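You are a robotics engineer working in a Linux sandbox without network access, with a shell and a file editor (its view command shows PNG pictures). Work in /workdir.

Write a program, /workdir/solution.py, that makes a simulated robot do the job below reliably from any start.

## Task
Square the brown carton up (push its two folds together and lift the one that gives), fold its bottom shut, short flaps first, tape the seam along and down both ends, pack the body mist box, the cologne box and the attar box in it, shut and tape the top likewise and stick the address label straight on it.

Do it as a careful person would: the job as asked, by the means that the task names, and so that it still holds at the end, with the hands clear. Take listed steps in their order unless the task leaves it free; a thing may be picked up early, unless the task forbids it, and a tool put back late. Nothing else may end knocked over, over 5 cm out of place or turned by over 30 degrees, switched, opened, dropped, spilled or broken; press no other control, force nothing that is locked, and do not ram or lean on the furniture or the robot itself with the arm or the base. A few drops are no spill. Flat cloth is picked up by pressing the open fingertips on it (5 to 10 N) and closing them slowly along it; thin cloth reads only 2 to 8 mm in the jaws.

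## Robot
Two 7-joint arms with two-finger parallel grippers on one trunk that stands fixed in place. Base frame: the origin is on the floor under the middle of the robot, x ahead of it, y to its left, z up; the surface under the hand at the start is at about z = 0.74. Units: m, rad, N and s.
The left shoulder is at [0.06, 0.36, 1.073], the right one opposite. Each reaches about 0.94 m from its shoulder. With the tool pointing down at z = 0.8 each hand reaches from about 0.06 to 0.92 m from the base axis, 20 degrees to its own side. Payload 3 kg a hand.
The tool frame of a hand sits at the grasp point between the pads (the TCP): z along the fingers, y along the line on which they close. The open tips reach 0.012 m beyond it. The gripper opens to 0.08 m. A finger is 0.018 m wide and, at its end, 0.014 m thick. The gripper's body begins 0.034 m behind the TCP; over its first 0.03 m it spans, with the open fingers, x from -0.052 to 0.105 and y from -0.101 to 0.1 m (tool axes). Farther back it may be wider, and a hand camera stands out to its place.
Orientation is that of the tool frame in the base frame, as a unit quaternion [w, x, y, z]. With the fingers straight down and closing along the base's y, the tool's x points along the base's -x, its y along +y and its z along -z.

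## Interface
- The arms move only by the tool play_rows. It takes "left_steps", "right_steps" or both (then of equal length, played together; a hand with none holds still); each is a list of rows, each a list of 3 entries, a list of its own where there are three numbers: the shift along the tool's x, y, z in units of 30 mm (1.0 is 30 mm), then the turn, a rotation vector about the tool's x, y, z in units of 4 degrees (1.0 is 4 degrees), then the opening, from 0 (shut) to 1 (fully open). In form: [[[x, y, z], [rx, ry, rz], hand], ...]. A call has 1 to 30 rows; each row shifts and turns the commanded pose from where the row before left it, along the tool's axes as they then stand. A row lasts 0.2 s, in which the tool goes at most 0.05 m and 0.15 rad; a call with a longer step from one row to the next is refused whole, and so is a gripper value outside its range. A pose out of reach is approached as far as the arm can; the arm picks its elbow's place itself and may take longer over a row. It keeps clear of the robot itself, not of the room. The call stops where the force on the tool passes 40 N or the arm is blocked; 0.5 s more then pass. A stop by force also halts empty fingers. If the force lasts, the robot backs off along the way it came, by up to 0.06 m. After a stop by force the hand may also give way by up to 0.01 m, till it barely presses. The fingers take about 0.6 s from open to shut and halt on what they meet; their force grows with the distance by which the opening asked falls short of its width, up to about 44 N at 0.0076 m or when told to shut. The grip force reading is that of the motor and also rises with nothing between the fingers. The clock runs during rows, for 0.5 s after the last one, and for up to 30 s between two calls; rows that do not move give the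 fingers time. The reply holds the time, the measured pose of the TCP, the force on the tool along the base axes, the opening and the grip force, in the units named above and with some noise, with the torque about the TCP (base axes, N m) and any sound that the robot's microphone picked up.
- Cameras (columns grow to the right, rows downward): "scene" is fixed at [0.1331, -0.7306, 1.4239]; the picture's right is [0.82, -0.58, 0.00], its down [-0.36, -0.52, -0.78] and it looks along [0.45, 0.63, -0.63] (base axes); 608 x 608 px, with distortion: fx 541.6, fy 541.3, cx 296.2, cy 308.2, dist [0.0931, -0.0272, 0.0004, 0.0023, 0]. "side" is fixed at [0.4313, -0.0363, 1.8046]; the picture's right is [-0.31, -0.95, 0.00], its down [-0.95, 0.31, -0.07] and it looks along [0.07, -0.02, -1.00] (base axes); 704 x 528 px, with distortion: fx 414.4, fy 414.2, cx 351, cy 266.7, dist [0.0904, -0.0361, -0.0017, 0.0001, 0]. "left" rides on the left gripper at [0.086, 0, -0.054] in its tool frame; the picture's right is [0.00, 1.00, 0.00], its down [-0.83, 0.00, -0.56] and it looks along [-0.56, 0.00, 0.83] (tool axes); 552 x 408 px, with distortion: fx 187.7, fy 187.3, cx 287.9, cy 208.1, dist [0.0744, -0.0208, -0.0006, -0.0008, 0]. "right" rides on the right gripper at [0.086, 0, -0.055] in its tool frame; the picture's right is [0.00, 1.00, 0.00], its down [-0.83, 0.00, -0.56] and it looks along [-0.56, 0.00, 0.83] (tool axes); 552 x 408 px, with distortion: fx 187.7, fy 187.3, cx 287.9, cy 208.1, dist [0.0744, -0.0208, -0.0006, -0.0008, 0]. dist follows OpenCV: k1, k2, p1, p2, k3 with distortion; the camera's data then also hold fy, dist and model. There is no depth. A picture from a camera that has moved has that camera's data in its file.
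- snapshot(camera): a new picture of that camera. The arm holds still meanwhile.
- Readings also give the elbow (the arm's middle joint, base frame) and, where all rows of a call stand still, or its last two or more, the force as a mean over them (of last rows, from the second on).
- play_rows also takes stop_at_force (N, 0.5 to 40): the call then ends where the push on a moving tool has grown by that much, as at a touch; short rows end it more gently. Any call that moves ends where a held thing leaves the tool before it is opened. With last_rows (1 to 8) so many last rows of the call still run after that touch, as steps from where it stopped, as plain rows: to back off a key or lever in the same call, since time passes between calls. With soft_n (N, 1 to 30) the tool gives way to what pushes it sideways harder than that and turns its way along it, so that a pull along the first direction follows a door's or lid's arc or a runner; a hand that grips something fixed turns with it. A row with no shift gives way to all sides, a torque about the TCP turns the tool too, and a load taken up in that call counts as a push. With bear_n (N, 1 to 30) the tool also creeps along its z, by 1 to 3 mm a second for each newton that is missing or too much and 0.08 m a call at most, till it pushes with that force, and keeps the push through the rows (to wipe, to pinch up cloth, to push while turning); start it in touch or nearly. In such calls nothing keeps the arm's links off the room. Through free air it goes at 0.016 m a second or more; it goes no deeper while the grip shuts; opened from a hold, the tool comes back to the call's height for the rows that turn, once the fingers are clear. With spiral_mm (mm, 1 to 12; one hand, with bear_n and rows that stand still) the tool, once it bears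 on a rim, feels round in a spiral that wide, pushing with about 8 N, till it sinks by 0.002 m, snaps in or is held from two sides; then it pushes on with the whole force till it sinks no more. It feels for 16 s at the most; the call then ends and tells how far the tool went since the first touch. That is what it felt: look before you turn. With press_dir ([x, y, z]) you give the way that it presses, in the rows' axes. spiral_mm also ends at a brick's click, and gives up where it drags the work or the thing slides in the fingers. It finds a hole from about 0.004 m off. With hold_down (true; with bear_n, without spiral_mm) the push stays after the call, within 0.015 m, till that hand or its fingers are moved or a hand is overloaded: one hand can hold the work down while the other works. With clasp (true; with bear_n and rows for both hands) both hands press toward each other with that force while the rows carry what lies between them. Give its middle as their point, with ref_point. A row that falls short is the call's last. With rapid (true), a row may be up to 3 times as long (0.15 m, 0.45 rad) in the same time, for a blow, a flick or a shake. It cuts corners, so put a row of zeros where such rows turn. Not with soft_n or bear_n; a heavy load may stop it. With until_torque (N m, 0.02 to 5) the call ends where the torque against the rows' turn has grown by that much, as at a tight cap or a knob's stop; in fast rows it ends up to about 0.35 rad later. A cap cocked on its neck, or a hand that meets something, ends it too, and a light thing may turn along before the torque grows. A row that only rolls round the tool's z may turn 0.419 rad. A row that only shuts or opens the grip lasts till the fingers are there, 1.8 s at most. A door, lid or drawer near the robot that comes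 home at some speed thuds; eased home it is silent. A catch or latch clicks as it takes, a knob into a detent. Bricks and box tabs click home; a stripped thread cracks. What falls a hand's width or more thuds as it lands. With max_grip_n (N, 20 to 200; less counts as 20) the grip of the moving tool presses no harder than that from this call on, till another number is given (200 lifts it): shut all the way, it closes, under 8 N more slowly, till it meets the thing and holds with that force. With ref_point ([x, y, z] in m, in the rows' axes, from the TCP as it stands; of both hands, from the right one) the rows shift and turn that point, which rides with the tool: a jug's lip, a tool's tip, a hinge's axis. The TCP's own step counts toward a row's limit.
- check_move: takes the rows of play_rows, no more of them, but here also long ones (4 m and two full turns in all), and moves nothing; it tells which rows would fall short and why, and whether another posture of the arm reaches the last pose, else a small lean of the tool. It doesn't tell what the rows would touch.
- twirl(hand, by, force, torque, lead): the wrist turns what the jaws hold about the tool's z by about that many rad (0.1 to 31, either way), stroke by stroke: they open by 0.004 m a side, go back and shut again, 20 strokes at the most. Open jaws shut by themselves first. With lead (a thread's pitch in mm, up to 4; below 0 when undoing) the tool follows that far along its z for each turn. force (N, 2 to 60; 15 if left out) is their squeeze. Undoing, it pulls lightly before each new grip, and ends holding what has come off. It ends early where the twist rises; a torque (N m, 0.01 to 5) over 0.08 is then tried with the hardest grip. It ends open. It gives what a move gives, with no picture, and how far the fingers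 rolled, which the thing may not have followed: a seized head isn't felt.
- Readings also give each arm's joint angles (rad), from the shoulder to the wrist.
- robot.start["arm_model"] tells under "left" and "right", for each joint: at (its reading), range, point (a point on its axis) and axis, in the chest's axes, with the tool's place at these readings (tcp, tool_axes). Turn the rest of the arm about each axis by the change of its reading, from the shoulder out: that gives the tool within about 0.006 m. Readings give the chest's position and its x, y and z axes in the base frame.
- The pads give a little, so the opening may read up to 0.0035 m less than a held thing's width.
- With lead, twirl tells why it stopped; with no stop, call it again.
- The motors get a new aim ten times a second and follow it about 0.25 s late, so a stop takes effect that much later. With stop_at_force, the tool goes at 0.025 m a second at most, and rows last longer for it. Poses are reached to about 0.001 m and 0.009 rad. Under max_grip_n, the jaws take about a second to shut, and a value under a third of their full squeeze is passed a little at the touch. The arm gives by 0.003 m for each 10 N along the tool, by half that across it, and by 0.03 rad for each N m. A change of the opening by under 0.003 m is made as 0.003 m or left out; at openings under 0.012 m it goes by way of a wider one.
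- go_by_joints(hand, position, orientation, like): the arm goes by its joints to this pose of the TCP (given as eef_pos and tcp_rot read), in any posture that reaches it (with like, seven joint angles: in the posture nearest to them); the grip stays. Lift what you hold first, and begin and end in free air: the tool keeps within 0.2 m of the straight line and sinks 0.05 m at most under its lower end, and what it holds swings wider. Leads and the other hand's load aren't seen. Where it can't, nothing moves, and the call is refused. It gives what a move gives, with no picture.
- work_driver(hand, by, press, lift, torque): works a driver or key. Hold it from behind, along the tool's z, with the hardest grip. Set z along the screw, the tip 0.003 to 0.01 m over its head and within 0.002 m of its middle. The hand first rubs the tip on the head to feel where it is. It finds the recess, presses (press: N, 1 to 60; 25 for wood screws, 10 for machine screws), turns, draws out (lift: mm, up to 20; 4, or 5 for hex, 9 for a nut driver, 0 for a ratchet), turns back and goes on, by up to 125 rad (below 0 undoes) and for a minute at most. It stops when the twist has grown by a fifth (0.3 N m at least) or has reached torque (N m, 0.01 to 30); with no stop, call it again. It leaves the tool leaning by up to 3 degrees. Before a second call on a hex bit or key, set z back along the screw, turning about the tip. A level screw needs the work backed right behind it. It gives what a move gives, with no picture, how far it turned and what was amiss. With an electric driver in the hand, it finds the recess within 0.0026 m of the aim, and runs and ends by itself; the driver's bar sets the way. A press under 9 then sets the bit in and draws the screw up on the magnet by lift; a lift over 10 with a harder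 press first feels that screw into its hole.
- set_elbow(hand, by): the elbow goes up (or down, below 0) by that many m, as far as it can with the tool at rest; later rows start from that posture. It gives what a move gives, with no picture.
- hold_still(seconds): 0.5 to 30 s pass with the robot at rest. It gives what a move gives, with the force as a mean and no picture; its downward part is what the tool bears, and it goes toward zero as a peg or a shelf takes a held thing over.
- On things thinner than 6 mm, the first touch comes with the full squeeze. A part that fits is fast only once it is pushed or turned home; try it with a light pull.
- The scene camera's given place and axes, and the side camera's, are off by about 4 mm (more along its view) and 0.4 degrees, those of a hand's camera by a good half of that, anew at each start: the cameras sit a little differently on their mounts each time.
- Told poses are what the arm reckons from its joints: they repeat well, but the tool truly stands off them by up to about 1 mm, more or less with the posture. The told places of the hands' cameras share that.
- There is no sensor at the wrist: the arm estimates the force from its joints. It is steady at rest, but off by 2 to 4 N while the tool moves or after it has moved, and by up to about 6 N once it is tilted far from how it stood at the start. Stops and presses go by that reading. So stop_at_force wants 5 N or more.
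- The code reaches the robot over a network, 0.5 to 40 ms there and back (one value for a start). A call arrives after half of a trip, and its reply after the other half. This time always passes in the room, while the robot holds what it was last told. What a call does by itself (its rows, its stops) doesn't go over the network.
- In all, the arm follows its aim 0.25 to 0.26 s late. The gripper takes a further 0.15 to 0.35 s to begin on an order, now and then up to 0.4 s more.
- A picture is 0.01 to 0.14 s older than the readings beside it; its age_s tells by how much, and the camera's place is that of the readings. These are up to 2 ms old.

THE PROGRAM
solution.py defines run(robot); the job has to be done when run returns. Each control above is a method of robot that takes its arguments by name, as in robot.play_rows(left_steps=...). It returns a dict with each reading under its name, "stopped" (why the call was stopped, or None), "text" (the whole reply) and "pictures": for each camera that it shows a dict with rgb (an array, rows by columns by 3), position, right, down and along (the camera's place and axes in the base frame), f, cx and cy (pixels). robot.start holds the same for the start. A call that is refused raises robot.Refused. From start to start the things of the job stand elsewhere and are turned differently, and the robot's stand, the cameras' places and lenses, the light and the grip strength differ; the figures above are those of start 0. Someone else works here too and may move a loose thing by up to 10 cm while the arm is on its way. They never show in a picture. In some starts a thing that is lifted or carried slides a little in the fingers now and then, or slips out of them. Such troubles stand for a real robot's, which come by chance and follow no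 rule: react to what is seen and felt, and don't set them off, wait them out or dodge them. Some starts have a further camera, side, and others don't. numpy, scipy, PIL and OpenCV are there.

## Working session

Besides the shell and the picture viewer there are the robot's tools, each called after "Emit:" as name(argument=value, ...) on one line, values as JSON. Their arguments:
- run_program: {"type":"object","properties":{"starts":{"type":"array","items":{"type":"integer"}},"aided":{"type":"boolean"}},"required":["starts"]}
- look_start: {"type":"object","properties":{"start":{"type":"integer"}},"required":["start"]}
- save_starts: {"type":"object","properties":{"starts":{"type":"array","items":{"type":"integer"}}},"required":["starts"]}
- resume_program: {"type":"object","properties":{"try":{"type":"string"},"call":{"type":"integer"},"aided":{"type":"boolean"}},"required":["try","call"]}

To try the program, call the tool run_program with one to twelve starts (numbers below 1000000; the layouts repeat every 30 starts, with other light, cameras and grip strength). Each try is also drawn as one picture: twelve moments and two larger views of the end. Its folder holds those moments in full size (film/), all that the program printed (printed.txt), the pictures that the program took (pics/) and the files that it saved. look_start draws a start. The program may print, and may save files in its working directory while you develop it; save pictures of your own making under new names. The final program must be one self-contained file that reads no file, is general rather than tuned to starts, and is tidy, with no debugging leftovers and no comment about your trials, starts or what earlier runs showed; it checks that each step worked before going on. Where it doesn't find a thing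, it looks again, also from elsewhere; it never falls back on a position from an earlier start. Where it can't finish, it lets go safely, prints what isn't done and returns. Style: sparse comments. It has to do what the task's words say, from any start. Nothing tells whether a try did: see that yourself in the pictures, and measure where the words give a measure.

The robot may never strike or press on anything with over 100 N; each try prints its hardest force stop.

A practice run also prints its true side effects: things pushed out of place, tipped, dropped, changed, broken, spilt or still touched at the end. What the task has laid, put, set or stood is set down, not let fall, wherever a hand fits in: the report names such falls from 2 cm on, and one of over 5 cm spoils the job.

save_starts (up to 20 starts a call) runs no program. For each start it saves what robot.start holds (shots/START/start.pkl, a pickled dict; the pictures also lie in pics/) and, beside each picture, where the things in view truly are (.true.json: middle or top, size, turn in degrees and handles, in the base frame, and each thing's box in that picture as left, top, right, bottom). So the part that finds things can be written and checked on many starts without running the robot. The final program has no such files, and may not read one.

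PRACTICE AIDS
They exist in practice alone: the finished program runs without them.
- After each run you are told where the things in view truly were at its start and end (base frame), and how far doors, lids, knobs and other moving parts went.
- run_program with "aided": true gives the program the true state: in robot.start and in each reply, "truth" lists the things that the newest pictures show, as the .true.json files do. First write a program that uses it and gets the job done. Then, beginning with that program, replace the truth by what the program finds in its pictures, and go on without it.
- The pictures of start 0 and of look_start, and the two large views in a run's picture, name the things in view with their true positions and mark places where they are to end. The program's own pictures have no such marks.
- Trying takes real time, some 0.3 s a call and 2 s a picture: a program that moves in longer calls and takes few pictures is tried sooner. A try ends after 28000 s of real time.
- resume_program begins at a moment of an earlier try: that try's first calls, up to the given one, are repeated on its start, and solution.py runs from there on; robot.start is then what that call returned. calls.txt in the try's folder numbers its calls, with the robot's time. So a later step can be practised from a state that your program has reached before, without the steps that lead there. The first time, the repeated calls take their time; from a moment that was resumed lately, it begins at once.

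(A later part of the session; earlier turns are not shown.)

Emit:
run_program(starts=[112,117,118,132,134,150,157])

```text
start 112: the program ran to its end; ended at 1005 s after 565 calls; force stops 0; side effects: body mist box was let fall 2 cm into its place; cologne box was let fall 2 cm into its place; picture: runs/092_start112/film.png
truly, at the start (base frame, m): brown carton middle [0.403, -0.099, 0.742], turned -78.0 degrees; body mist box middle [0.445, 0.163, 0.758], turned -51.0 degrees; brown carton inside top [0.359, -0.108, 0.813], turned -78.0 degrees; cologne box middle [0.591, 0.179, 0.758], turned -90.0 degrees; attar box middle [0.311, 0.082, 0.758], turned -91.0 degrees; address label middle [0.635, 0.027, 0.815], turned -81.0 degrees; brown carton back top flap middle [0.516, -0.218, 0.751], turned to 0.0 degrees (shut 90.0, open 0.0); brown carton right top flap middle [0.518, -0.249, 0.744], turned to -0.0 degrees (shut 90.0, open 0.0); brown carton back wall middle [0.432, -0.236, 0.751], turned to 178.0 degrees (shut 90.0, open 0.0); brown carton front top flap middle [0.487, -0.082, 0.742], turned to 0.0 degrees (shut 90.0, open 0.0); label feeder middle [0.678, 0.034, 0.777], turned -81.0 degrees; brown carton left top flap middle [0.477, -0.053, 0.748], turned to 0.0 degrees (shut 90.0, open 0.0); brown carton right wall middle [0.438, -0.266, 0.744], turned to 2.0 degrees (shut 90.0, open 0.0); brown carton left wall middle [0.397, -0.07, 0.748], turned to 2.0 degrees (shut 90.0, open 0.0); brown carton back bottom flap middle [0.347, -0.254, 0.751], turned to 0.0 degrees (shut 90.0, open 0.0); brown carton right bottom flap middle [0.357, -0.283, 0.744], turned to -0.0 degrees (shut 90.0, open 0.0)
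truly, at the end (base frame, m): brown carton middle [0.46, 0.078, 0.792], turned -167.0 degrees; body mist box middle [0.389, 0.142, 0.765], turned -168.0 degrees; brown carton inside top [0.444, 0.148, 0.748], turned -167.0 degrees; cologne box middle [0.496, 0.162, 0.765], turned 17.0 degrees; attar box middle [0.439, 0.159, 0.761], turned -168.0 degrees; address label middle [0.452, 0.121, 0.845], turned -78.0 degrees; brown carton back top flap middle [0.436, 0.184, 0.843], turned to 90.3 degrees (shut 90.0, open 0.0); brown carton left top flap middle [0.508, 0.163, 0.839], turned to 89.9 degrees (shut 90.0, open 0.0); brown carton back wall middle [0.428, 0.219, 0.792], turned to 90.0 degrees (shut 90.0, open 0.0); brown carton front top flap middle [0.452, 0.113, 0.843], turned to 90.3 degrees (shut 90.0, open 0.0); brown carton right top flap middle [0.379, 0.134, 0.839], turned to 89.9 degrees (shut 90.0, open 0.0); brown carton left wall middle [0.543, 0.171, 0.792], turned to 90.0 degrees (shut 90.0, open 0.0); red tape gun middle [0.569, -0.475, 0.769], turned 2.0 degrees; brown carton back bottom flap middle [0.436, 0.184, 0.742], turned to 90.0 degrees (shut 90.0, open 0.0); brown carton left bottom flap middle [0.508, 0.163, 0.745], turned to 89.7 degrees (shut 90.0, open 0.0); brown carton right wall middle [0.344, 0.126, 0.792], turned to 90.0 degrees (shut 90.0, open 0.0)
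truly, parts that move: brown carton back top flap turns from 90 (shut) to 0 (open) degrees: 0 at the start, -78.4 to 90.3 on the way, 90.3 at the end; brown carton right top flap turns from 90 (shut) to 0 (open) degrees: -0 at the start, -97.6 to 140.7 on the way, 89.9 at the end; brown carton back wall turns from 90 (shut) to 0 (open) degrees: 178 at the start, 45 to 178 on the way, 90 at the end; brown carton front top flap turns from 90 (shut) to 0 (open) degrees: 0 at the start, -79.2 to 90.4 on the way, 90.3 at the end; brown carton left top flap turns from 90 (shut) to 0 (open) degrees: 0 at the start, -97.6 to 140.7 on the way, 89.9 at the end; brown carton right wall turns from 90 (shut) to 0 (open) degrees: 2 at the start, 2 to 135 on the way, 90 at the end; brown carton left wall turns from 90 (shut) to 0 (open) degrees: 2 at the start, 2 to 135 on the way, 90 at the end; brown carton back bottom flap turns from 90 (shut) to 0 (open) degrees: 0 at the start, -1.3 to 90.4 on the way, 90 at the end

start 117: the program ran to its end; ended at 990 s after 541 calls; force stops 0; side effects: attar box was let fall 2 cm into its place; picture: runs/092_start117/film.png
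truly, at the start (base frame, m): brown carton middle [0.42, -0.178, 0.742], turned -66.0 degrees; body mist box middle [0.481, 0.156, 0.758], turned -20.0 degrees; brown carton inside top [0.379, -0.196, 0.813], turned -66.0 degrees; cologne box middle [0.364, 0.192, 0.758], turned -170.0 degrees; attar box middle [0.486, 0.021, 0.758], turned 97.0 degrees; address label middle [0.634, 0.032, 0.815], turned -118.0 degrees; brown carton back top flap middle [0.556, -0.269, 0.751], turned to 0.0 degrees (shut 90.0, open 0.0); brown carton back wall middle [0.478, -0.305, 0.751], turned to 178.0 degrees (shut 90.0, open 0.0); label feeder middle [0.672, 0.012, 0.777], turned -118.0 degrees; brown carton right wall middle [0.49, -0.333, 0.744], turned to 2.0 degrees (shut 90.0, open 0.0); brown carton back bottom flap middle [0.399, -0.341, 0.751], turned to 0.0 degrees (shut 90.0, open 0.0); brown carton right bottom flap middle [0.415, -0.366, 0.744], turned to -0.0 degrees (shut 90.0, open 0.0); brown carton front top flap middle [0.498, -0.142, 0.742], turned to 0.0 degrees (shut 90.0, open 0.0); brown carton left top flap middle [0.482, -0.116, 0.748], turned to 0.0 degrees (shut 90.0, open 0.0); brown carton left wall middle [0.407, -0.15, 0.748], turned to 2.0 degrees (shut 90.0, open 0.0); brown carton front bottom flap middle [0.341, -0.213, 0.742], turned to 0.0 degrees (shut 90.0, open 0.0)
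truly, at the end (base frame, m): brown carton middle [0.478, 0.07, 0.792], turned -173.0 degrees; body mist box middle [0.411, 0.147, 0.765], turned -177.0 degrees; brown carton inside top [0.469, 0.141, 0.748], turned -173.0 degrees; cologne box middle [0.522, 0.152, 0.765], turned 12.0 degrees; attar box middle [0.465, 0.155, 0.761], turned -173.0 degrees; address label middle [0.476, 0.112, 0.845], turned -88.0 degrees; brown carton back top flap middle [0.465, 0.177, 0.843], turned to 90.3 degrees (shut 90.0, open 0.0); brown carton left top flap middle [0.535, 0.149, 0.839], turned to 90.0 degrees (shut 90.0, open 0.0); brown carton back wall middle [0.461, 0.213, 0.792], turned to 90.1 degrees (shut 90.0, open 0.0); brown carton right top flap middle [0.404, 0.134, 0.839], turned to 90.0 degrees (shut 90.0, open 0.0); brown carton front top flap middle [0.474, 0.106, 0.843], turned to 90.3 degrees (shut 90.0, open 0.0); brown carton left wall middle [0.57, 0.154, 0.792], turned to 89.9 degrees (shut 90.0, open 0.0); brown carton right wall middle [0.368, 0.13, 0.792], turned to 89.9 degrees (shut 90.0, open 0.0); brown carton back bottom flap middle [0.465, 0.177, 0.742], turned to 90.0 degrees (shut 90.0, open 0.0); brown carton left bottom flap middle [0.535, 0.149, 0.745], turned to 89.7 degrees (shut 90.0, open 0.0); red tape gun middle [0.583, -0.541, 0.769], turned -4.0 degrees
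truly, parts that move: brown carton back top flap turns from 90 (shut) to 0 (open) degrees: 0 at the start, -79.7 to 90.4 on the way, 90.3 at the end; brown carton back wall turns from 90 (shut) to 0 (open) degrees: 178 at the start, 45 to 178 on the way, 90.1 at the end; brown carton right wall turns from 90 (shut) to 0 (open) degrees: 2 at the start, 2 to 135 on the way, 89.9 at the end; brown carton back bottom flap turns from 90 (shut) to 0 (open) degrees: 0 at the start, -1.4 to 90.3 on the way, 90 at the end; brown carton right bottom flap turns from 90 (shut) to 0 (open) degrees: -0 at the start, -0 to 158.6 on the way, 89.7 at the end; brown carton front top flap turns from 90 (shut) to 0 (open) degrees: 0 at the start, -78.1 to 90.4 on the way, 90.3 at the end; brown carton left top flap turns from 90 (shut) to 0 (open) degrees: 0 at the start, -96.7 to 140.8 on the way, 90 at the end; brown carton left wall turns from 90 (shut) to 0 (open) degrees: 2 at the start, 2 to 135 on the way, 89.9 at the end

start 118: the program ran to its end; ended at 1068 s after 596 calls; force stops 0; side effects: body mist box was let fall 2 cm into its place; attar box was let fall 2 cm into its place; picture: runs/092_start118/film.png
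truly, at the start (base frame, m): brown carton middle [0.577, -0.218, 0.742], turned -106.0 degrees; body mist box middle [0.639, -0.031, 0.758], turned 97.0 degrees; brown carton inside top [0.534, -0.206, 0.813], turned -106.0 degrees; cologne box middle [0.586, 0.174, 0.758], turned 45.0 degrees; attar box middle [0.462, 0.038, 0.758], turned 43.0 degrees; address label middle [0.76, -0.007, 0.815], turned -102.0 degrees; brown carton back wall middle [0.538, -0.352, 0.751], turned to 178.0 degrees (shut 90.0, open 0.0); brown carton back bottom flap middle [0.455, -0.328, 0.751], turned to 0.0 degrees (shut 90.0, open 0.0); brown carton right wall middle [0.53, -0.382, 0.744], turned to 2.0 degrees (shut 90.0, open 0.0); brown carton right bottom flap middle [0.451, -0.359, 0.744], turned to -0.0 degrees (shut 90.0, open 0.0); brown carton back top flap middle [0.621, -0.376, 0.751], turned to 0.0 degrees (shut 90.0, open 0.0); brown carton right top flap middle [0.609, -0.404, 0.744], turned to -0.0 degrees (shut 90.0, open 0.0); brown carton front bottom flap middle [0.494, -0.194, 0.742], turned to 0.0 degrees (shut 90.0, open 0.0); brown carton left wall middle [0.585, -0.189, 0.748], turned to 2.0 degrees (shut 90.0, open 0.0); brown carton left bottom flap middle [0.506, -0.166, 0.748], turned to 0.0 degrees (shut 90.0, open 0.0); brown carton front top flap middle [0.66, -0.242, 0.742], turned to 0.0 degrees (shut 90.0, open 0.0)
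truly, at the end (base frame, m): brown carton middle [0.513, 0.018, 0.792], turned -176.0 degrees; body mist box middle [0.454, 0.094, 0.765], turned -179.0 degrees; brown carton inside top [0.508, 0.089, 0.748], turned -176.0 degrees; cologne box middle [0.565, 0.096, 0.765], turned -171.0 degrees; attar box middle [0.51, 0.1, 0.761], turned 5.0 degrees; address label middle [0.513, 0.062, 0.845], turned -87.0 degrees; brown carton back top flap middle [0.506, 0.126, 0.843], turned to 90.3 degrees (shut 90.0, open 0.0); brown carton back wall middle [0.504, 0.161, 0.792], turned to 90.0 degrees (shut 90.0, open 0.0); brown carton right top flap middle [0.442, 0.085, 0.839], turned to 90.0 degrees (shut 90.0, open 0.0); brown carton left top flap middle [0.575, 0.094, 0.839], turned to 90.0 degrees (shut 90.0, open 0.0); brown carton front top flap middle [0.511, 0.053, 0.843], turned to 90.3 degrees (shut 90.0, open 0.0); brown carton right wall middle [0.407, 0.083, 0.792], turned to 90.0 degrees (shut 90.0, open 0.0); brown carton left wall middle [0.61, 0.096, 0.792], turned to 90.0 degrees (shut 90.0, open 0.0); brown carton back bottom flap middle [0.506, 0.126, 0.742], turned to 90.0 degrees (shut 90.0, open 0.0); brown carton left bottom flap middle [0.575, 0.094, 0.745], turned to 89.7 degrees (shut 90.0, open 0.0)
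truly, parts that move: brown carton back wall turns from 90 (shut) to 0 (open) degrees: 178 at the start, 45 to 178 on the way, 90 at the end; brown carton back bottom flap turns from 90 (shut) to 0 (open) degrees: 0 at the start, -0.3 to 90.3 on the way, 90 at the end; brown carton right wall turns from 90 (shut) to 0 (open) degrees: 2 at the start, 2 to 135 on the way, 90 at the end; brown carton right bottom flap turns from 90 (shut) to 0 (open) degrees: -0 at the start, -0 to 152.7 on the way, 89.7 at the end; brown carton back top flap turns from 90 (shut) to 0 (open) degrees: 0 at the start, -79.3 to 90.3 on the way, 90.3 at the end; brown carton right top flap turns from 90 (shut) to 0 (open) degrees: -0 at the start, -98.6 to 140.6 on the way, 90 at the end; brown carton front bottom flap turns from 90 (shut) to 0 (open) degrees: 0 at the start, -0.5 to 90.4 on the way, 90 at the end; brown carton left wall turns from 90 (shut) to 0 (open) degrees: 2 at the start, 2 to 135 on the way, 90 at the end

start 132: the program ran to its end; ended at 989 s after 552 calls; force stops 0; side effects: body mist box was let fall 2 cm into its place; cologne box was let fall 2 cm into its place; attar box was let fall 2 cm into its place; picture: runs/092_start132/film.png
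truly, at the start (base frame, m): brown carton middle [0.358, -0.123, 0.742], turned -92.0 degrees; body mist box middle [0.31, 0.092, 0.758], turned -124.0 degrees; brown carton inside top [0.313, -0.121, 0.813], turned -92.0 degrees; cologne box middle [0.472, 0.124, 0.758], turned -6.0 degrees; attar box middle [0.6, 0.212, 0.758], turned 97.0 degrees; address label middle [0.556, -0.081, 0.815], turned -84.0 degrees; carton leaflet middle [0.803, -0.256, 0.873], turned -89.0 degrees; label feeder middle [0.599, -0.077, 0.777], turned -84.0 degrees; brown carton back top flap middle [0.438, -0.266, 0.751], turned to 0.0 degrees (shut 90.0, open 0.0); brown carton right top flap middle [0.433, -0.296, 0.744], turned to -0.0 degrees (shut 90.0, open 0.0); brown carton front top flap middle [0.444, -0.126, 0.742], turned to 0.0 degrees (shut 90.0, open 0.0); red tape gun middle [0.492, -0.5, 0.769], turned -6.0 degrees; brown carton left top flap middle [0.441, -0.096, 0.748], turned to 0.0 degrees (shut 90.0, open 0.0); brown carton back wall middle [0.352, -0.262, 0.751], turned to 178.0 degrees (shut 90.0, open 0.0); brown carton right wall middle [0.351, -0.293, 0.744], turned to 2.0 degrees (shut 90.0, open 0.0); brown carton left wall middle [0.359, -0.093, 0.748], turned to 2.0 degrees (shut 90.0, open 0.0)
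truly, at the end (base frame, m): brown carton middle [0.47, 0.07, 0.792], turned -173.0 degrees; body mist box middle [0.407, 0.143, 0.765], turned -175.0 degrees; brown carton inside top [0.462, 0.142, 0.748], turned -173.0 degrees; cologne box middle [0.516, 0.153, 0.765], turned 11.0 degrees; attar box middle [0.459, 0.155, 0.761], turned -173.0 degrees; address label middle [0.466, 0.113, 0.845], turned -84.0 degrees; brown carton back top flap middle [0.458, 0.178, 0.843], turned to 90.3 degrees (shut 90.0, open 0.0); brown carton left top flap middle [0.528, 0.15, 0.839], turned to 89.9 degrees (shut 90.0, open 0.0); brown carton back wall middle [0.454, 0.213, 0.792], turned to 90.1 degrees (shut 90.0, open 0.0); brown carton right top flap middle [0.396, 0.134, 0.839], turned to 89.9 degrees (shut 90.0, open 0.0); brown carton front top flap middle [0.466, 0.106, 0.843], turned to 90.3 degrees (shut 90.0, open 0.0); brown carton left wall middle [0.563, 0.154, 0.792], turned to 89.9 degrees (shut 90.0, open 0.0); red tape gun middle [0.516, -0.502, 0.769], turned -6.0 degrees; brown carton right wall middle [0.361, 0.13, 0.792], turned to 89.9 degrees (shut 90.0, open 0.0); brown carton back bottom flap middle [0.458, 0.178, 0.742], turned to 90.0 degrees (shut 90.0, open 0.0); brown carton left bottom flap middle [0.528, 0.15, 0.745], turned to 89.7 degrees (shut 90.0, open 0.0)
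truly, parts that move: brown carton back top flap turns from 90 (shut) to 0 (open) degrees: 0 at the start, -79.8 to 90.3 on the way, 90.3 at the end; brown carton right top flap turns from 90 (shut) to 0 (open) degrees: -0 at the start, -97.8 to 140.8 on the way, 89.9 at the end; brown carton front top flap turns from 90 (shut) to 0 (open) degrees: 0 at the start, -79.2 to 90.3 on the way, 90.3 at the end; brown carton left top flap turns from 90 (shut) to 0 (open) degrees: 0 at the start, -96.5 to 140.8 on the way, 89.9 at the end; brown carton back wall turns from 90 (shut) to 0 (open) degrees: 178 at the start, 45 to 178 on the way, 90.1 at the end; brown carton right wall turns from 90 (shut) to 0 (open) degrees: 2 at the start, 2 to 135 on the way, 89.9 at the end; brown carton left wall turns from 90 (shut) to 0 (open) degrees: 2 at the start, 2 to 135 on the way, 89.9 at the end; brown carton right bottom flap turns from 90 (shut) to 0 (open) degrees: -0 at the start, -0 to 156.2 on the way, 89.7 at the end

start 134: the program ran to its end; ended at 970 s after 539 calls; force stops 0; side effects: body mist box was let fall 2 cm into its place; cologne box was let fall 2 cm into its place; picture: runs/092_start134/film.png
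truly, at the start (base frame, m): brown carton middle [0.479, -0.076, 0.742], turned -96.0 degrees; body mist box middle [0.333, 0.146, 0.758], turned 177.0 degrees; brown carton inside top [0.434, -0.071, 0.813], turned -96.0 degrees; cologne box middle [0.485, 0.117, 0.758], turned -125.0 degrees; attar box middle [0.475, 0.289, 0.758], turned 69.0 degrees; address label middle [0.615, 0.125, 0.815], turned -64.0 degrees; brown carton left wall middle [0.482, -0.046, 0.748], turned to 2.0 degrees (shut 90.0, open 0.0); brown carton back wall middle [0.463, -0.215, 0.751], turned to 178.0 degrees (shut 90.0, open 0.0); brown carton left top flap middle [0.564, -0.055, 0.748], turned to 0.0 degrees (shut 90.0, open 0.0); brown carton front top flap middle [0.564, -0.086, 0.742], turned to 0.0 degrees (shut 90.0, open 0.0); brown carton back top flap middle [0.549, -0.225, 0.751], turned to 0.0 degrees (shut 90.0, open 0.0); brown carton right wall middle [0.46, -0.246, 0.744], turned to 2.0 degrees (shut 90.0, open 0.0); brown carton right top flap middle [0.542, -0.254, 0.744], turned to -0.0 degrees (shut 90.0, open 0.0); brown carton left bottom flap middle [0.4, -0.037, 0.748], turned to 0.0 degrees (shut 90.0, open 0.0); brown carton front bottom flap middle [0.393, -0.067, 0.742], turned to 0.0 degrees (shut 90.0, open 0.0); brown carton back bottom flap middle [0.377, -0.206, 0.751], turned to 0.0 degrees (shut 90.0, open 0.0)
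truly, at the end (base frame, m): brown carton middle [0.431, 0.11, 0.792], turned -166.0 degrees; body mist box middle [0.359, 0.171, 0.765], turned -169.0 degrees; brown carton inside top [0.414, 0.179, 0.748], turned -166.0 degrees; cologne box middle [0.466, 0.198, 0.765], turned -162.0 degrees; attar box middle [0.409, 0.188, 0.761], turned -168.0 degrees; address label middle [0.423, 0.151, 0.845], turned -76.0 degrees; brown carton back top flap middle [0.405, 0.214, 0.843], turned to 90.3 degrees (shut 90.0, open 0.0); brown carton left top flap middle [0.478, 0.196, 0.839], turned to 89.9 degrees (shut 90.0, open 0.0); brown carton front top flap middle [0.423, 0.144, 0.843], turned to 90.2 degrees (shut 90.0, open 0.0); brown carton back wall middle [0.396, 0.249, 0.792], turned to 90.0 degrees (shut 90.0, open 0.0); brown carton left wall middle [0.512, 0.205, 0.792], turned to 90.0 degrees (shut 90.0, open 0.0); brown carton right top flap middle [0.35, 0.163, 0.839], turned to 89.9 degrees (shut 90.0, open 0.0); red tape gun middle [0.461, -0.484, 0.769], turned 12.0 degrees; brown carton left bottom flap middle [0.478, 0.196, 0.745], turned to 89.7 degrees (shut 90.0, open 0.0); brown carton back bottom flap middle [0.405, 0.214, 0.742], turned to 90.0 degrees (shut 90.0, open 0.0); brown carton right wall middle [0.315, 0.154, 0.792], turned to 90.0 degrees (shut 90.0, open 0.0)
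truly, parts that move: brown carton left wall turns from 90 (shut) to 0 (open) degrees: 2 at the start, 2 to 135 on the way, 90 at the end; brown carton back wall turns from 90 (shut) to 0 (open) degrees: 178 at the start, 45 to 178 on the way, 90 at the end; brown carton left top flap turns from 90 (shut) to 0 (open) degrees: 0 at the start, -97.5 to 140.7 on the way, 89.9 at the end; brown carton front top flap turns from 90 (shut) to 0 (open) degrees: 0 at the start, -79 to 90.3 on the way, 90.2 at the end; brown carton back top flap turns from 90 (shut) to 0 (open) degrees: 0 at the start, -79.2 to 90.4 on the way, 90.3 at the end; brown carton right wall turns from 90 (shut) to 0 (open) degrees: 2 at the start, 2 to 135 on the way, 90 at the end; brown carton right top flap turns from 90 (shut) to 0 (open) degrees: -0 at the start, -98.3 to 139.7 on the way, 89.9 at the end; brown carton left bottom flap turns from 90 (shut) to 0 (open) degrees: 0 at the start, 0 to 154.6 on the way, 89.7 at the end

start 150: the program ran to its end; ended at 965 s after 533 calls; force stops 0; side effects: body mist box was let fall 2 cm into its place; picture: runs/092_start150/film.png
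truly, at the start (base frame, m): brown carton middle [0.498, -0.147, 0.742], turned -76.0 degrees; body mist box middle [0.406, 0.089, 0.758], turned -33.0 degrees; brown carton inside top [0.455, -0.158, 0.813], turned -76.0 degrees; cologne box middle [0.665, 0.143, 0.758], turned -73.0 degrees; attar box middle [0.525, 0.048, 0.758], turned 152.0 degrees; address label middle [0.636, -0.085, 0.815], turned -77.0 degrees; brown carton back wall middle [0.533, -0.283, 0.751], turned to 178.0 degrees (shut 90.0, open 0.0); brown carton back bottom flap middle [0.449, -0.304, 0.751], turned to 0.0 degrees (shut 90.0, open 0.0); brown carton right wall middle [0.54, -0.312, 0.744], turned to 2.0 degrees (shut 90.0, open 0.0); brown carton right bottom flap middle [0.46, -0.332, 0.744], turned to -0.0 degrees (shut 90.0, open 0.0); brown carton back top flap middle [0.616, -0.262, 0.751], turned to 0.0 degrees (shut 90.0, open 0.0); brown carton right top flap middle [0.62, -0.292, 0.744], turned to -0.0 degrees (shut 90.0, open 0.0); brown carton front bottom flap middle [0.415, -0.169, 0.742], turned to 0.0 degrees (shut 90.0, open 0.0); brown carton left wall middle [0.491, -0.118, 0.748], turned to 2.0 degrees (shut 90.0, open 0.0); brown carton left bottom flap middle [0.411, -0.138, 0.748], turned to 0.0 degrees (shut 90.0, open 0.0); brown carton front top flap middle [0.582, -0.126, 0.742], turned to 0.0 degrees (shut 90.0, open 0.0)
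truly, at the end (base frame, m): brown carton middle [0.516, 0.018, 0.792], turned -176.0 degrees; body mist box middle [0.455, 0.093, 0.765], turned 1.0 degrees; brown carton inside top [0.511, 0.089, 0.748], turned -176.0 degrees; cologne box middle [0.566, 0.098, 0.765], turned 10.0 degrees; attar box middle [0.509, 0.098, 0.761], turned -176.0 degrees; address label middle [0.514, 0.058, 0.845], turned -87.0 degrees; brown carton back top flap middle [0.508, 0.125, 0.843], turned to 90.3 degrees (shut 90.0, open 0.0); brown carton back wall middle [0.505, 0.161, 0.792], turned to 90.1 degrees (shut 90.0, open 0.0); brown carton right top flap middle [0.445, 0.085, 0.839], turned to 90.0 degrees (shut 90.0, open 0.0); red tape gun middle [0.473, -0.478, 0.769], turned 12.0 degrees; brown carton left top flap middle [0.577, 0.094, 0.839], turned to 90.0 degrees (shut 90.0, open 0.0); brown carton front top flap middle [0.513, 0.053, 0.843], turned to 90.3 degrees (shut 90.0, open 0.0); brown carton right wall middle [0.409, 0.082, 0.792], turned to 89.9 degrees (shut 90.0, open 0.0); brown carton left wall middle [0.612, 0.097, 0.792], turned to 89.9 degrees (shut 90.0, open 0.0); brown carton back bottom flap middle [0.508, 0.125, 0.742], turned to 90.0 degrees (shut 90.0, open 0.0); brown carton left bottom flap middle [0.577, 0.094, 0.745], turned to 89.7 degrees (shut 90.0, open 0.0)
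truly, parts that move: brown carton back wall turns from 90 (shut) to 0 (open) degrees: 178 at the start, 45 to 178 on the way, 90.1 at the end; brown carton back bottom flap turns from 90 (shut) to 0 (open) degrees: 0 at the start, 0 to 90.4 on the way, 90 at the end; brown carton right wall turns from 90 (shut) to 0 (open) degrees: 2 at the start, 2 to 135 on the way, 89.9 at the end; brown carton right bottom flap turns from 90 (shut) to 0 (open) degrees: -0 at the start, -0 to 155.1 on the way, 89.7 at the end; brown carton back top flap turns from 90 (shut) to 0 (open) degrees: 0 at the start, -78.5 to 90.3 on the way, 90.3 at the end; brown carton right top flap turns from 90 (shut) to 0 (open) degrees: -0 at the start, -98.3 to 140.2 on the way, 90 at the end; brown carton front bottom flap turns from 90 (shut) to 0 (open) degrees: 0 at the start, 0 to 90.4 on the way, 90 at the end; brown carton left wall turns from 90 (shut) to 0 (open) degrees: 2 at the start, 2 to 135 on the way, 89.9 at the end

start 157: the program ran to its end; ended at 991 s after 549 calls; force stops 0; side effects: body mist box was let fall 2 cm into its place; picture: runs/092_start157/film.png
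truly, at the start (base frame, m): body mist box middle [0.273, -0.051, 0.758], turned -86.0 degrees; brown carton inside top [0.331, -0.25, 0.813], turned -66.0 degrees; cologne box middle [0.4, 0.021, 0.758], turned -27.0 degrees; attar box middle [0.437, 0.181, 0.758], turned -83.0 degrees; address label middle [0.6, -0.041, 0.815], turned -88.0 degrees; brown carton back top flap middle [0.507, -0.324, 0.751], turned to 0.0 degrees (shut 90.0, open 0.0); brown carton right top flap middle [0.516, -0.353, 0.744], turned to -0.0 degrees (shut 90.0, open 0.0); label feeder middle [0.643, -0.039, 0.777], turned -88.0 degrees; brown carton back wall middle [0.429, -0.359, 0.751], turned to 178.0 degrees (shut 90.0, open 0.0); brown carton right wall middle [0.441, -0.387, 0.744], turned to 2.0 degrees (shut 90.0, open 0.0); carton leaflet middle [0.845, -0.322, 0.873], turned -94.0 degrees; brown carton front top flap middle [0.45, -0.196, 0.742], turned to 0.0 degrees (shut 90.0, open 0.0); brown carton left top flap middle [0.435, -0.17, 0.748], turned to 0.0 degrees (shut 90.0, open 0.0); brown carton back bottom flap middle [0.35, -0.394, 0.751], turned to 0.0 degrees (shut 90.0, open 0.0); brown carton right bottom flap middle [0.366, -0.42, 0.744], turned to -0.0 degrees (shut 90.0, open 0.0); brown carton left wall middle [0.359, -0.204, 0.748], turned to 2.0 degrees (shut 90.0, open 0.0)
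truly, at the end (base frame, m): brown carton middle [0.457, 0.08, 0.792], turned -168.0 degrees; body mist box middle [0.387, 0.149, 0.765], turned 10.0 degrees; brown carton inside top [0.443, 0.15, 0.748], turned -168.0 degrees; cologne box middle [0.496, 0.164, 0.765], turned 17.0 degrees; attar box middle [0.44, 0.16, 0.761], turned 12.0 degrees; address label middle [0.45, 0.121, 0.845], turned -79.0 degrees; brown carton back top flap middle [0.436, 0.186, 0.843], turned to 90.3 degrees (shut 90.0, open 0.0); brown carton left top flap middle [0.508, 0.163, 0.839], turned to 90.0 degrees (shut 90.0, open 0.0); brown carton back wall middle [0.429, 0.22, 0.792], turned to 90.0 degrees (shut 90.0, open 0.0); brown carton front top flap middle [0.45, 0.115, 0.843], turned to 90.3 degrees (shut 90.0, open 0.0); brown carton right top flap middle [0.378, 0.137, 0.839], turned to 90.0 degrees (shut 90.0, open 0.0); brown carton left wall middle [0.543, 0.17, 0.792], turned to 90.0 degrees (shut 90.0, open 0.0); brown carton back bottom flap middle [0.436, 0.186, 0.742], turned to 90.0 degrees (shut 90.0, open 0.0); brown carton right wall middle [0.343, 0.13, 0.792], turned to 90.0 degrees (shut 90.0, open 0.0); brown carton left bottom flap middle [0.508, 0.163, 0.745], turned to 89.7 degrees (shut 90.0, open 0.0); brown carton front bottom flap middle [0.45, 0.115, 0.742], turned to 90.0 degrees (shut 90.0, open 0.0)
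truly, parts that move: brown carton back top flap turns from 90 (shut) to 0 (open) degrees: 0 at the start, -79.8 to 90.3 on the way, 90.3 at the end; brown carton right top flap turns from 90 (shut) to 0 (open) degrees: -0 at the start, -98.2 to 140.7 on the way, 90 at the end; brown carton back wall turns from 90 (shut) to 0 (open) degrees: 178 at the start, 45 to 178 on the way, 90 at the end; brown carton right wall turns from 90 (shut) to 0 (open) degrees: 2 at the start, 2 to 135 on the way, 90 at the end; brown carton front top flap turns from 90 (shut) to 0 (open) degrees: 0 at the start, -77.9 to 90.3 on the way, 90.3 at the end; brown carton left top flap turns from 90 (shut) to 0 (open) degrees: 0 at the start, -97 to 140.7 on the way, 90 at the end; brown carton back bottom flap turns from 90 (shut) to 0 (open) degrees: 0 at the start, 0 to 90.4 on the way, 90 at the end; brown carton right bottom flap turns from 90 (shut) to 0 (open) degrees: -0 at the start, -0 to 154.6 on the way, 89.7 at the end
```

```bash
cd /workdir && cp -r src bak/src_092 && cat runs/092_*/printed.txt; python3 tools/ends.py tmp/a.png runs/092_start*
```

```text
runs/092_start112 2 [278, 284, 546, 552, 617]
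runs/092_start117 2 [254, 259, 519, 525, 593]
runs/092_start118 2 [252, 258, 577, 583, 650]
runs/092_start132 2 [251, 256, 532, 538, 605]
runs/092_start134 2 [249, 255, 517, 523, 591]
runs/092_start150 2 [244, 251, 509, 515, 585]
runs/092_start157 2 [255, 260, 527, 535, 602]
```

Emit:
run_program(starts=[170,171,172,173,174,175,176,177,178,179,180,181])

```text
start 170: the program ran to its end; ended at 945 s after 530 calls; force stops 0; side effects: body mist box was let fall 2 cm into its place; picture: runs/093_start170/film.png
truly, at the start (base frame, m): body mist box middle [0.384, 0.005, 0.758], turned 175.0 degrees; brown carton inside top [0.355, -0.187, 0.813], turned -87.0 degrees; cologne box middle [0.557, 0.024, 0.758], turned -87.0 degrees; attar box middle [0.533, 0.162, 0.758], turned -67.0 degrees; address label middle [0.658, -0.171, 0.815], turned -99.0 degrees; brown carton back top flap middle [0.493, -0.32, 0.751], turned to 0.0 degrees (shut 90.0, open 0.0); brown carton right top flap middle [0.491, -0.35, 0.744], turned to -0.0 degrees (shut 90.0, open 0.0); brown carton back wall middle [0.407, -0.324, 0.751], turned to 178.0 degrees (shut 90.0, open 0.0); brown carton front top flap middle [0.486, -0.18, 0.742], turned to 0.0 degrees (shut 90.0, open 0.0); brown carton right wall middle [0.409, -0.354, 0.744], turned to 2.0 degrees (shut 90.0, open 0.0); brown carton left top flap middle [0.48, -0.15, 0.748], turned to 0.0 degrees (shut 90.0, open 0.0); brown carton left wall middle [0.398, -0.154, 0.748], turned to 2.0 degrees (shut 90.0, open 0.0); brown carton back bottom flap middle [0.321, -0.329, 0.751], turned to 0.0 degrees (shut 90.0, open 0.0); brown carton right bottom flap middle [0.326, -0.358, 0.744], turned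 to -0.0 degrees (shut 90.0, open 0.0); label feeder middle [0.701, -0.177, 0.777], turned -99.0 degrees; brown carton front bottom flap middle [0.313, -0.189, 0.742], turned to 0.0 degrees (shut 90.0, open 0.0)
truly, at the end (base frame, m): brown carton middle [0.515, 0.03, 0.792], turned -175.0 degrees; body mist box middle [0.452, 0.104, 0.765], turned -175.0 degrees; brown carton inside top [0.508, 0.101, 0.748], turned -175.0 degrees; cologne box middle [0.561, 0.108, 0.765], turned 11.0 degrees; attar box middle [0.504, 0.11, 0.761], turned -175.0 degrees; address label middle [0.511, 0.07, 0.845], turned -86.0 degrees; brown carton back top flap middle [0.505, 0.138, 0.843], turned to 90.3 degrees (shut 90.0, open 0.0); brown carton back wall middle [0.502, 0.173, 0.792], turned to 90.1 degrees (shut 90.0, open 0.0); brown carton right top flap middle [0.442, 0.096, 0.839], turned to 90.0 degrees (shut 90.0, open 0.0); brown carton left top flap middle [0.574, 0.107, 0.839], turned to 90.0 degrees (shut 90.0, open 0.0); brown carton front top flap middle [0.511, 0.065, 0.843], turned to 90.3 degrees (shut 90.0, open 0.0); brown carton right wall middle [0.407, 0.093, 0.792], turned to 89.9 degrees (shut 90.0, open 0.0); brown carton left wall middle [0.61, 0.111, 0.792], turned to 89.9 degrees (shut 90.0, open 0.0); brown carton back bottom flap middle [0.505, 0.138, 0.742], turned to 90.0 degrees (shut 90.0, open 0.0); label feeder middle [0.701, -0.177, 0.777], turned -99.0 degrees; brown carton left bottom flap middle [0.574, 0.107, 0.745], turned to 89.7 degrees (shut 90.0, open 0.0)
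truly, parts that move: brown carton back top flap turns from 90 (shut) to 0 (open) degrees: 0 at the start, -79.3 to 90.3 on the way, 90.3 at the end; brown carton right top flap turns from 90 (shut) to 0 (open) degrees: -0 at the start, -98.7 to 140.8 on the way, 90 at the end; brown carton back wall turns from 90 (shut) to 0 (open) degrees: 178 at the start, 45 to 178 on the way, 90.1 at the end; brown carton front top flap turns from 90 (shut) to 0 (open) degrees: 0 at the start, -78.4 to 90.4 on the way, 90.3 at the end; brown carton right wall turns from 90 (shut) to 0 (open) degrees: 2 at the start, 2 to 135 on the way, 89.9 at the end; brown carton left top flap turns from 90 (shut) to 0 (open) degrees: 0 at the start, -96.8 to 140.7 on the way, 90 at the end; brown carton left wall turns from 90 (shut) to 0 (open) degrees: 2 at the start, 2 to 135 on the way, 89.9 at the end; brown carton back bottom flap turns from 90 (shut) to 0 (open) degrees: 0 at the start, -1.4 to 90.4 on the way, 90 at the end

start 171: the program ran to its end; ended at 983 s after 552 calls; force stops 0; side effects: cologne box was let fall 2 cm into its place; picture: runs/093_start171/film.png
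truly, at the start (base frame, m): brown carton middle [0.454, -0.159, 0.742], turned -51.0 degrees; body mist box middle [0.533, 0.206, 0.758], turned 75.0 degrees; brown carton inside top [0.419, -0.187, 0.813], turned -51.0 degrees; cologne box middle [0.546, 0.051, 0.758], turned -66.0 degrees; attar box middle [0.409, 0.199, 0.758], turned 153.0 degrees; address label middle [0.674, 0.082, 0.815], turned -53.0 degrees; brown carton back wall middle [0.542, -0.267, 0.751], turned to 178.0 degrees (shut 90.0, open 0.0); brown carton back bottom flap middle [0.475, -0.322, 0.751], turned to 0.0 degrees (shut 90.0, open 0.0); brown carton front bottom flap middle [0.387, -0.213, 0.742], turned to 0.0 degrees (shut 90.0, open 0.0); brown carton left bottom flap middle [0.371, -0.187, 0.748], turned to 0.0 degrees (shut 90.0, open 0.0); brown carton left wall middle [0.435, -0.135, 0.748], turned to 2.0 degrees (shut 90.0, open 0.0); brown carton back top flap middle [0.609, -0.213, 0.751], turned to 0.0 degrees (shut 90.0, open 0.0); brown carton left top flap middle [0.499, -0.083, 0.748], turned to 0.0 degrees (shut 90.0, open 0.0); brown carton front top flap middle [0.521, -0.104, 0.742], turned to 0.0 degrees (shut 90.0, open 0.0); label feeder middle [0.708, 0.108, 0.777], turned -53.0 degrees; red tape gun middle [0.619, -0.534, 0.769], turned 32.0 degrees
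truly, at the end (base frame, m): brown carton middle [0.448, 0.12, 0.792], turned -173.0 degrees; body mist box middle [0.384, 0.192, 0.765], turned 6.0 degrees; brown carton inside top [0.44, 0.192, 0.748], turned -173.0 degrees; cologne box middle [0.494, 0.2, 0.765], turned 13.0 degrees; attar box middle [0.434, 0.206, 0.761], turned -174.0 degrees; address label middle [0.442, 0.164, 0.845], turned -85.0 degrees; brown carton back top flap middle [0.435, 0.228, 0.843], turned to 90.3 degrees (shut 90.0, open 0.0); brown carton left top flap middle [0.505, 0.2, 0.839], turned to 90.0 degrees (shut 90.0, open 0.0); brown carton front top flap middle [0.444, 0.156, 0.843], turned to 90.3 degrees (shut 90.0, open 0.0); brown carton right top flap middle [0.374, 0.184, 0.839], turned to 90.0 degrees (shut 90.0, open 0.0); brown carton back wall middle [0.431, 0.263, 0.792], turned to 90.1 degrees (shut 90.0, open 0.0); brown carton left wall middle [0.541, 0.204, 0.792], turned to 89.9 degrees (shut 90.0, open 0.0); brown carton right wall middle [0.339, 0.179, 0.792], turned to 89.9 degrees (shut 90.0, open 0.0); brown carton back bottom flap middle [0.435, 0.228, 0.742], turned to 90.0 degrees (shut 90.0, open 0.0); brown carton left bottom flap middle [0.505, 0.2, 0.745], turned to 89.7 degrees (shut 90.0, open 0.0); brown carton front bottom flap middle [0.444, 0.156, 0.742], turned to 90.0 degrees (shut 90.0, open 0.0)
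truly, parts that move: brown carton back wall turns from 90 (shut) to 0 (open) degrees: 178 at the start, 45 to 178 on the way, 90.1 at the end; brown carton back bottom flap turns from 90 (shut) to 0 (open) degrees: 0 at the start, -1 to 90.4 on the way, 90 at the end; brown carton front bottom flap turns from 90 (shut) to 0 (open) degrees: 0 at the start, -0.9 to 90.4 on the way, 90 at the end; brown carton left bottom flap turns from 90 (shut) to 0 (open) degrees: 0 at the start, 0 to 152.3 on the way, 89.7 at the end; brown carton left wall turns from 90 (shut) to 0 (open) degrees: 2 at the start, 2 to 135 on the way, 89.9 at the end; brown carton back top flap turns from 90 (shut) to 0 (open) degrees: 0 at the start, -78.3 to 90.4 on the way, 90.3 at the end; brown carton left top flap turns from 90 (shut) to 0 (open) degrees: 0 at the start, -96.8 to 140.7 on the way, 90 at the end; brown carton front top flap turns from 90 (shut) to 0 (open) degrees: 0 at the start, -80.1 to 90.4 on the way, 90.3 at the end

start 172: the program ran to its end; ended at 974 s after 545 calls; force stops 0; side effects: body mist box was let fall 2 cm into its place; cologne box was let fall 2 cm into its place; attar box was let fall 2 cm into its place; picture: runs/093_start172/film.png
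truly, at the start (base frame, m): brown carton middle [0.403, -0.099, 0.742], turned -78.0 degrees; body mist box middle [0.445, 0.163, 0.758], turned -51.0 degrees; brown carton inside top [0.359, -0.109, 0.813], turned -78.0 degrees; cologne box middle [0.591, 0.179, 0.758], turned -90.0 degrees; attar box middle [0.311, 0.082, 0.758], turned -91.0 degrees; address label middle [0.635, 0.027, 0.815], turned -81.0 degrees; brown carton back top flap middle [0.516, -0.219, 0.751], turned to 0.0 degrees (shut 90.0, open 0.0); carton leaflet middle [0.845, -0.294, 0.873], turned -82.0 degrees; brown carton right top flap middle [0.518, -0.249, 0.744], turned to -0.0 degrees (shut 90.0, open 0.0); label feeder middle [0.678, 0.034, 0.777], turned -81.0 degrees; brown carton front top flap middle [0.487, -0.082, 0.742], turned to 0.0 degrees (shut 90.0, open 0.0); brown carton back wall middle [0.431, -0.236, 0.751], turned to 178.0 degrees (shut 90.0, open 0.0); brown carton left top flap middle [0.477, -0.053, 0.748], turned to 0.0 degrees (shut 90.0, open 0.0); brown carton right wall middle [0.438, -0.266, 0.744], turned to 2.0 degrees (shut 90.0, open 0.0); brown carton left wall middle [0.397, -0.07, 0.748], turned to 2.0 degrees (shut 90.0, open 0.0); red tape gun middle [0.542, -0.477, 0.769], turned 2.0 degrees
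truly, at the end (base frame, m): brown carton middle [0.456, 0.078, 0.792], turned -168.0 degrees; body mist box middle [0.386, 0.145, 0.765], turned 10.0 degrees; brown carton inside top [0.442, 0.148, 0.748], turned -168.0 degrees; cologne box middle [0.495, 0.16, 0.765], turned -163.0 degrees; attar box middle [0.438, 0.156, 0.761], turned 12.0 degrees; address label middle [0.448, 0.118, 0.845], turned -79.0 degrees; brown carton back top flap middle [0.434, 0.184, 0.843], turned to 90.3 degrees (shut 90.0, open 0.0); brown carton left top flap middle [0.506, 0.162, 0.839], turned to 90.0 degrees (shut 90.0, open 0.0); brown carton back wall middle [0.427, 0.219, 0.792], turned to 90.1 degrees (shut 90.0, open 0.0); brown carton front top flap middle [0.449, 0.113, 0.843], turned to 90.3 degrees (shut 90.0, open 0.0); brown carton right top flap middle [0.377, 0.135, 0.839], turned to 90.0 degrees (shut 90.0, open 0.0); brown carton left wall middle [0.541, 0.169, 0.792], turned to 89.9 degrees (shut 90.0, open 0.0); red tape gun middle [0.544, -0.477, 0.769], turned 2.0 degrees; brown carton back bottom flap middle [0.434, 0.184, 0.742], turned to 90.0 degrees (shut 90.0, open 0.0); brown carton right wall middle [0.342, 0.128, 0.792], turned to 89.9 degrees (shut 90.0, open 0.0); brown carton left bottom flap middle [0.506, 0.162, 0.745], turned to 89.7 degrees (shut 90.0, open 0.0)
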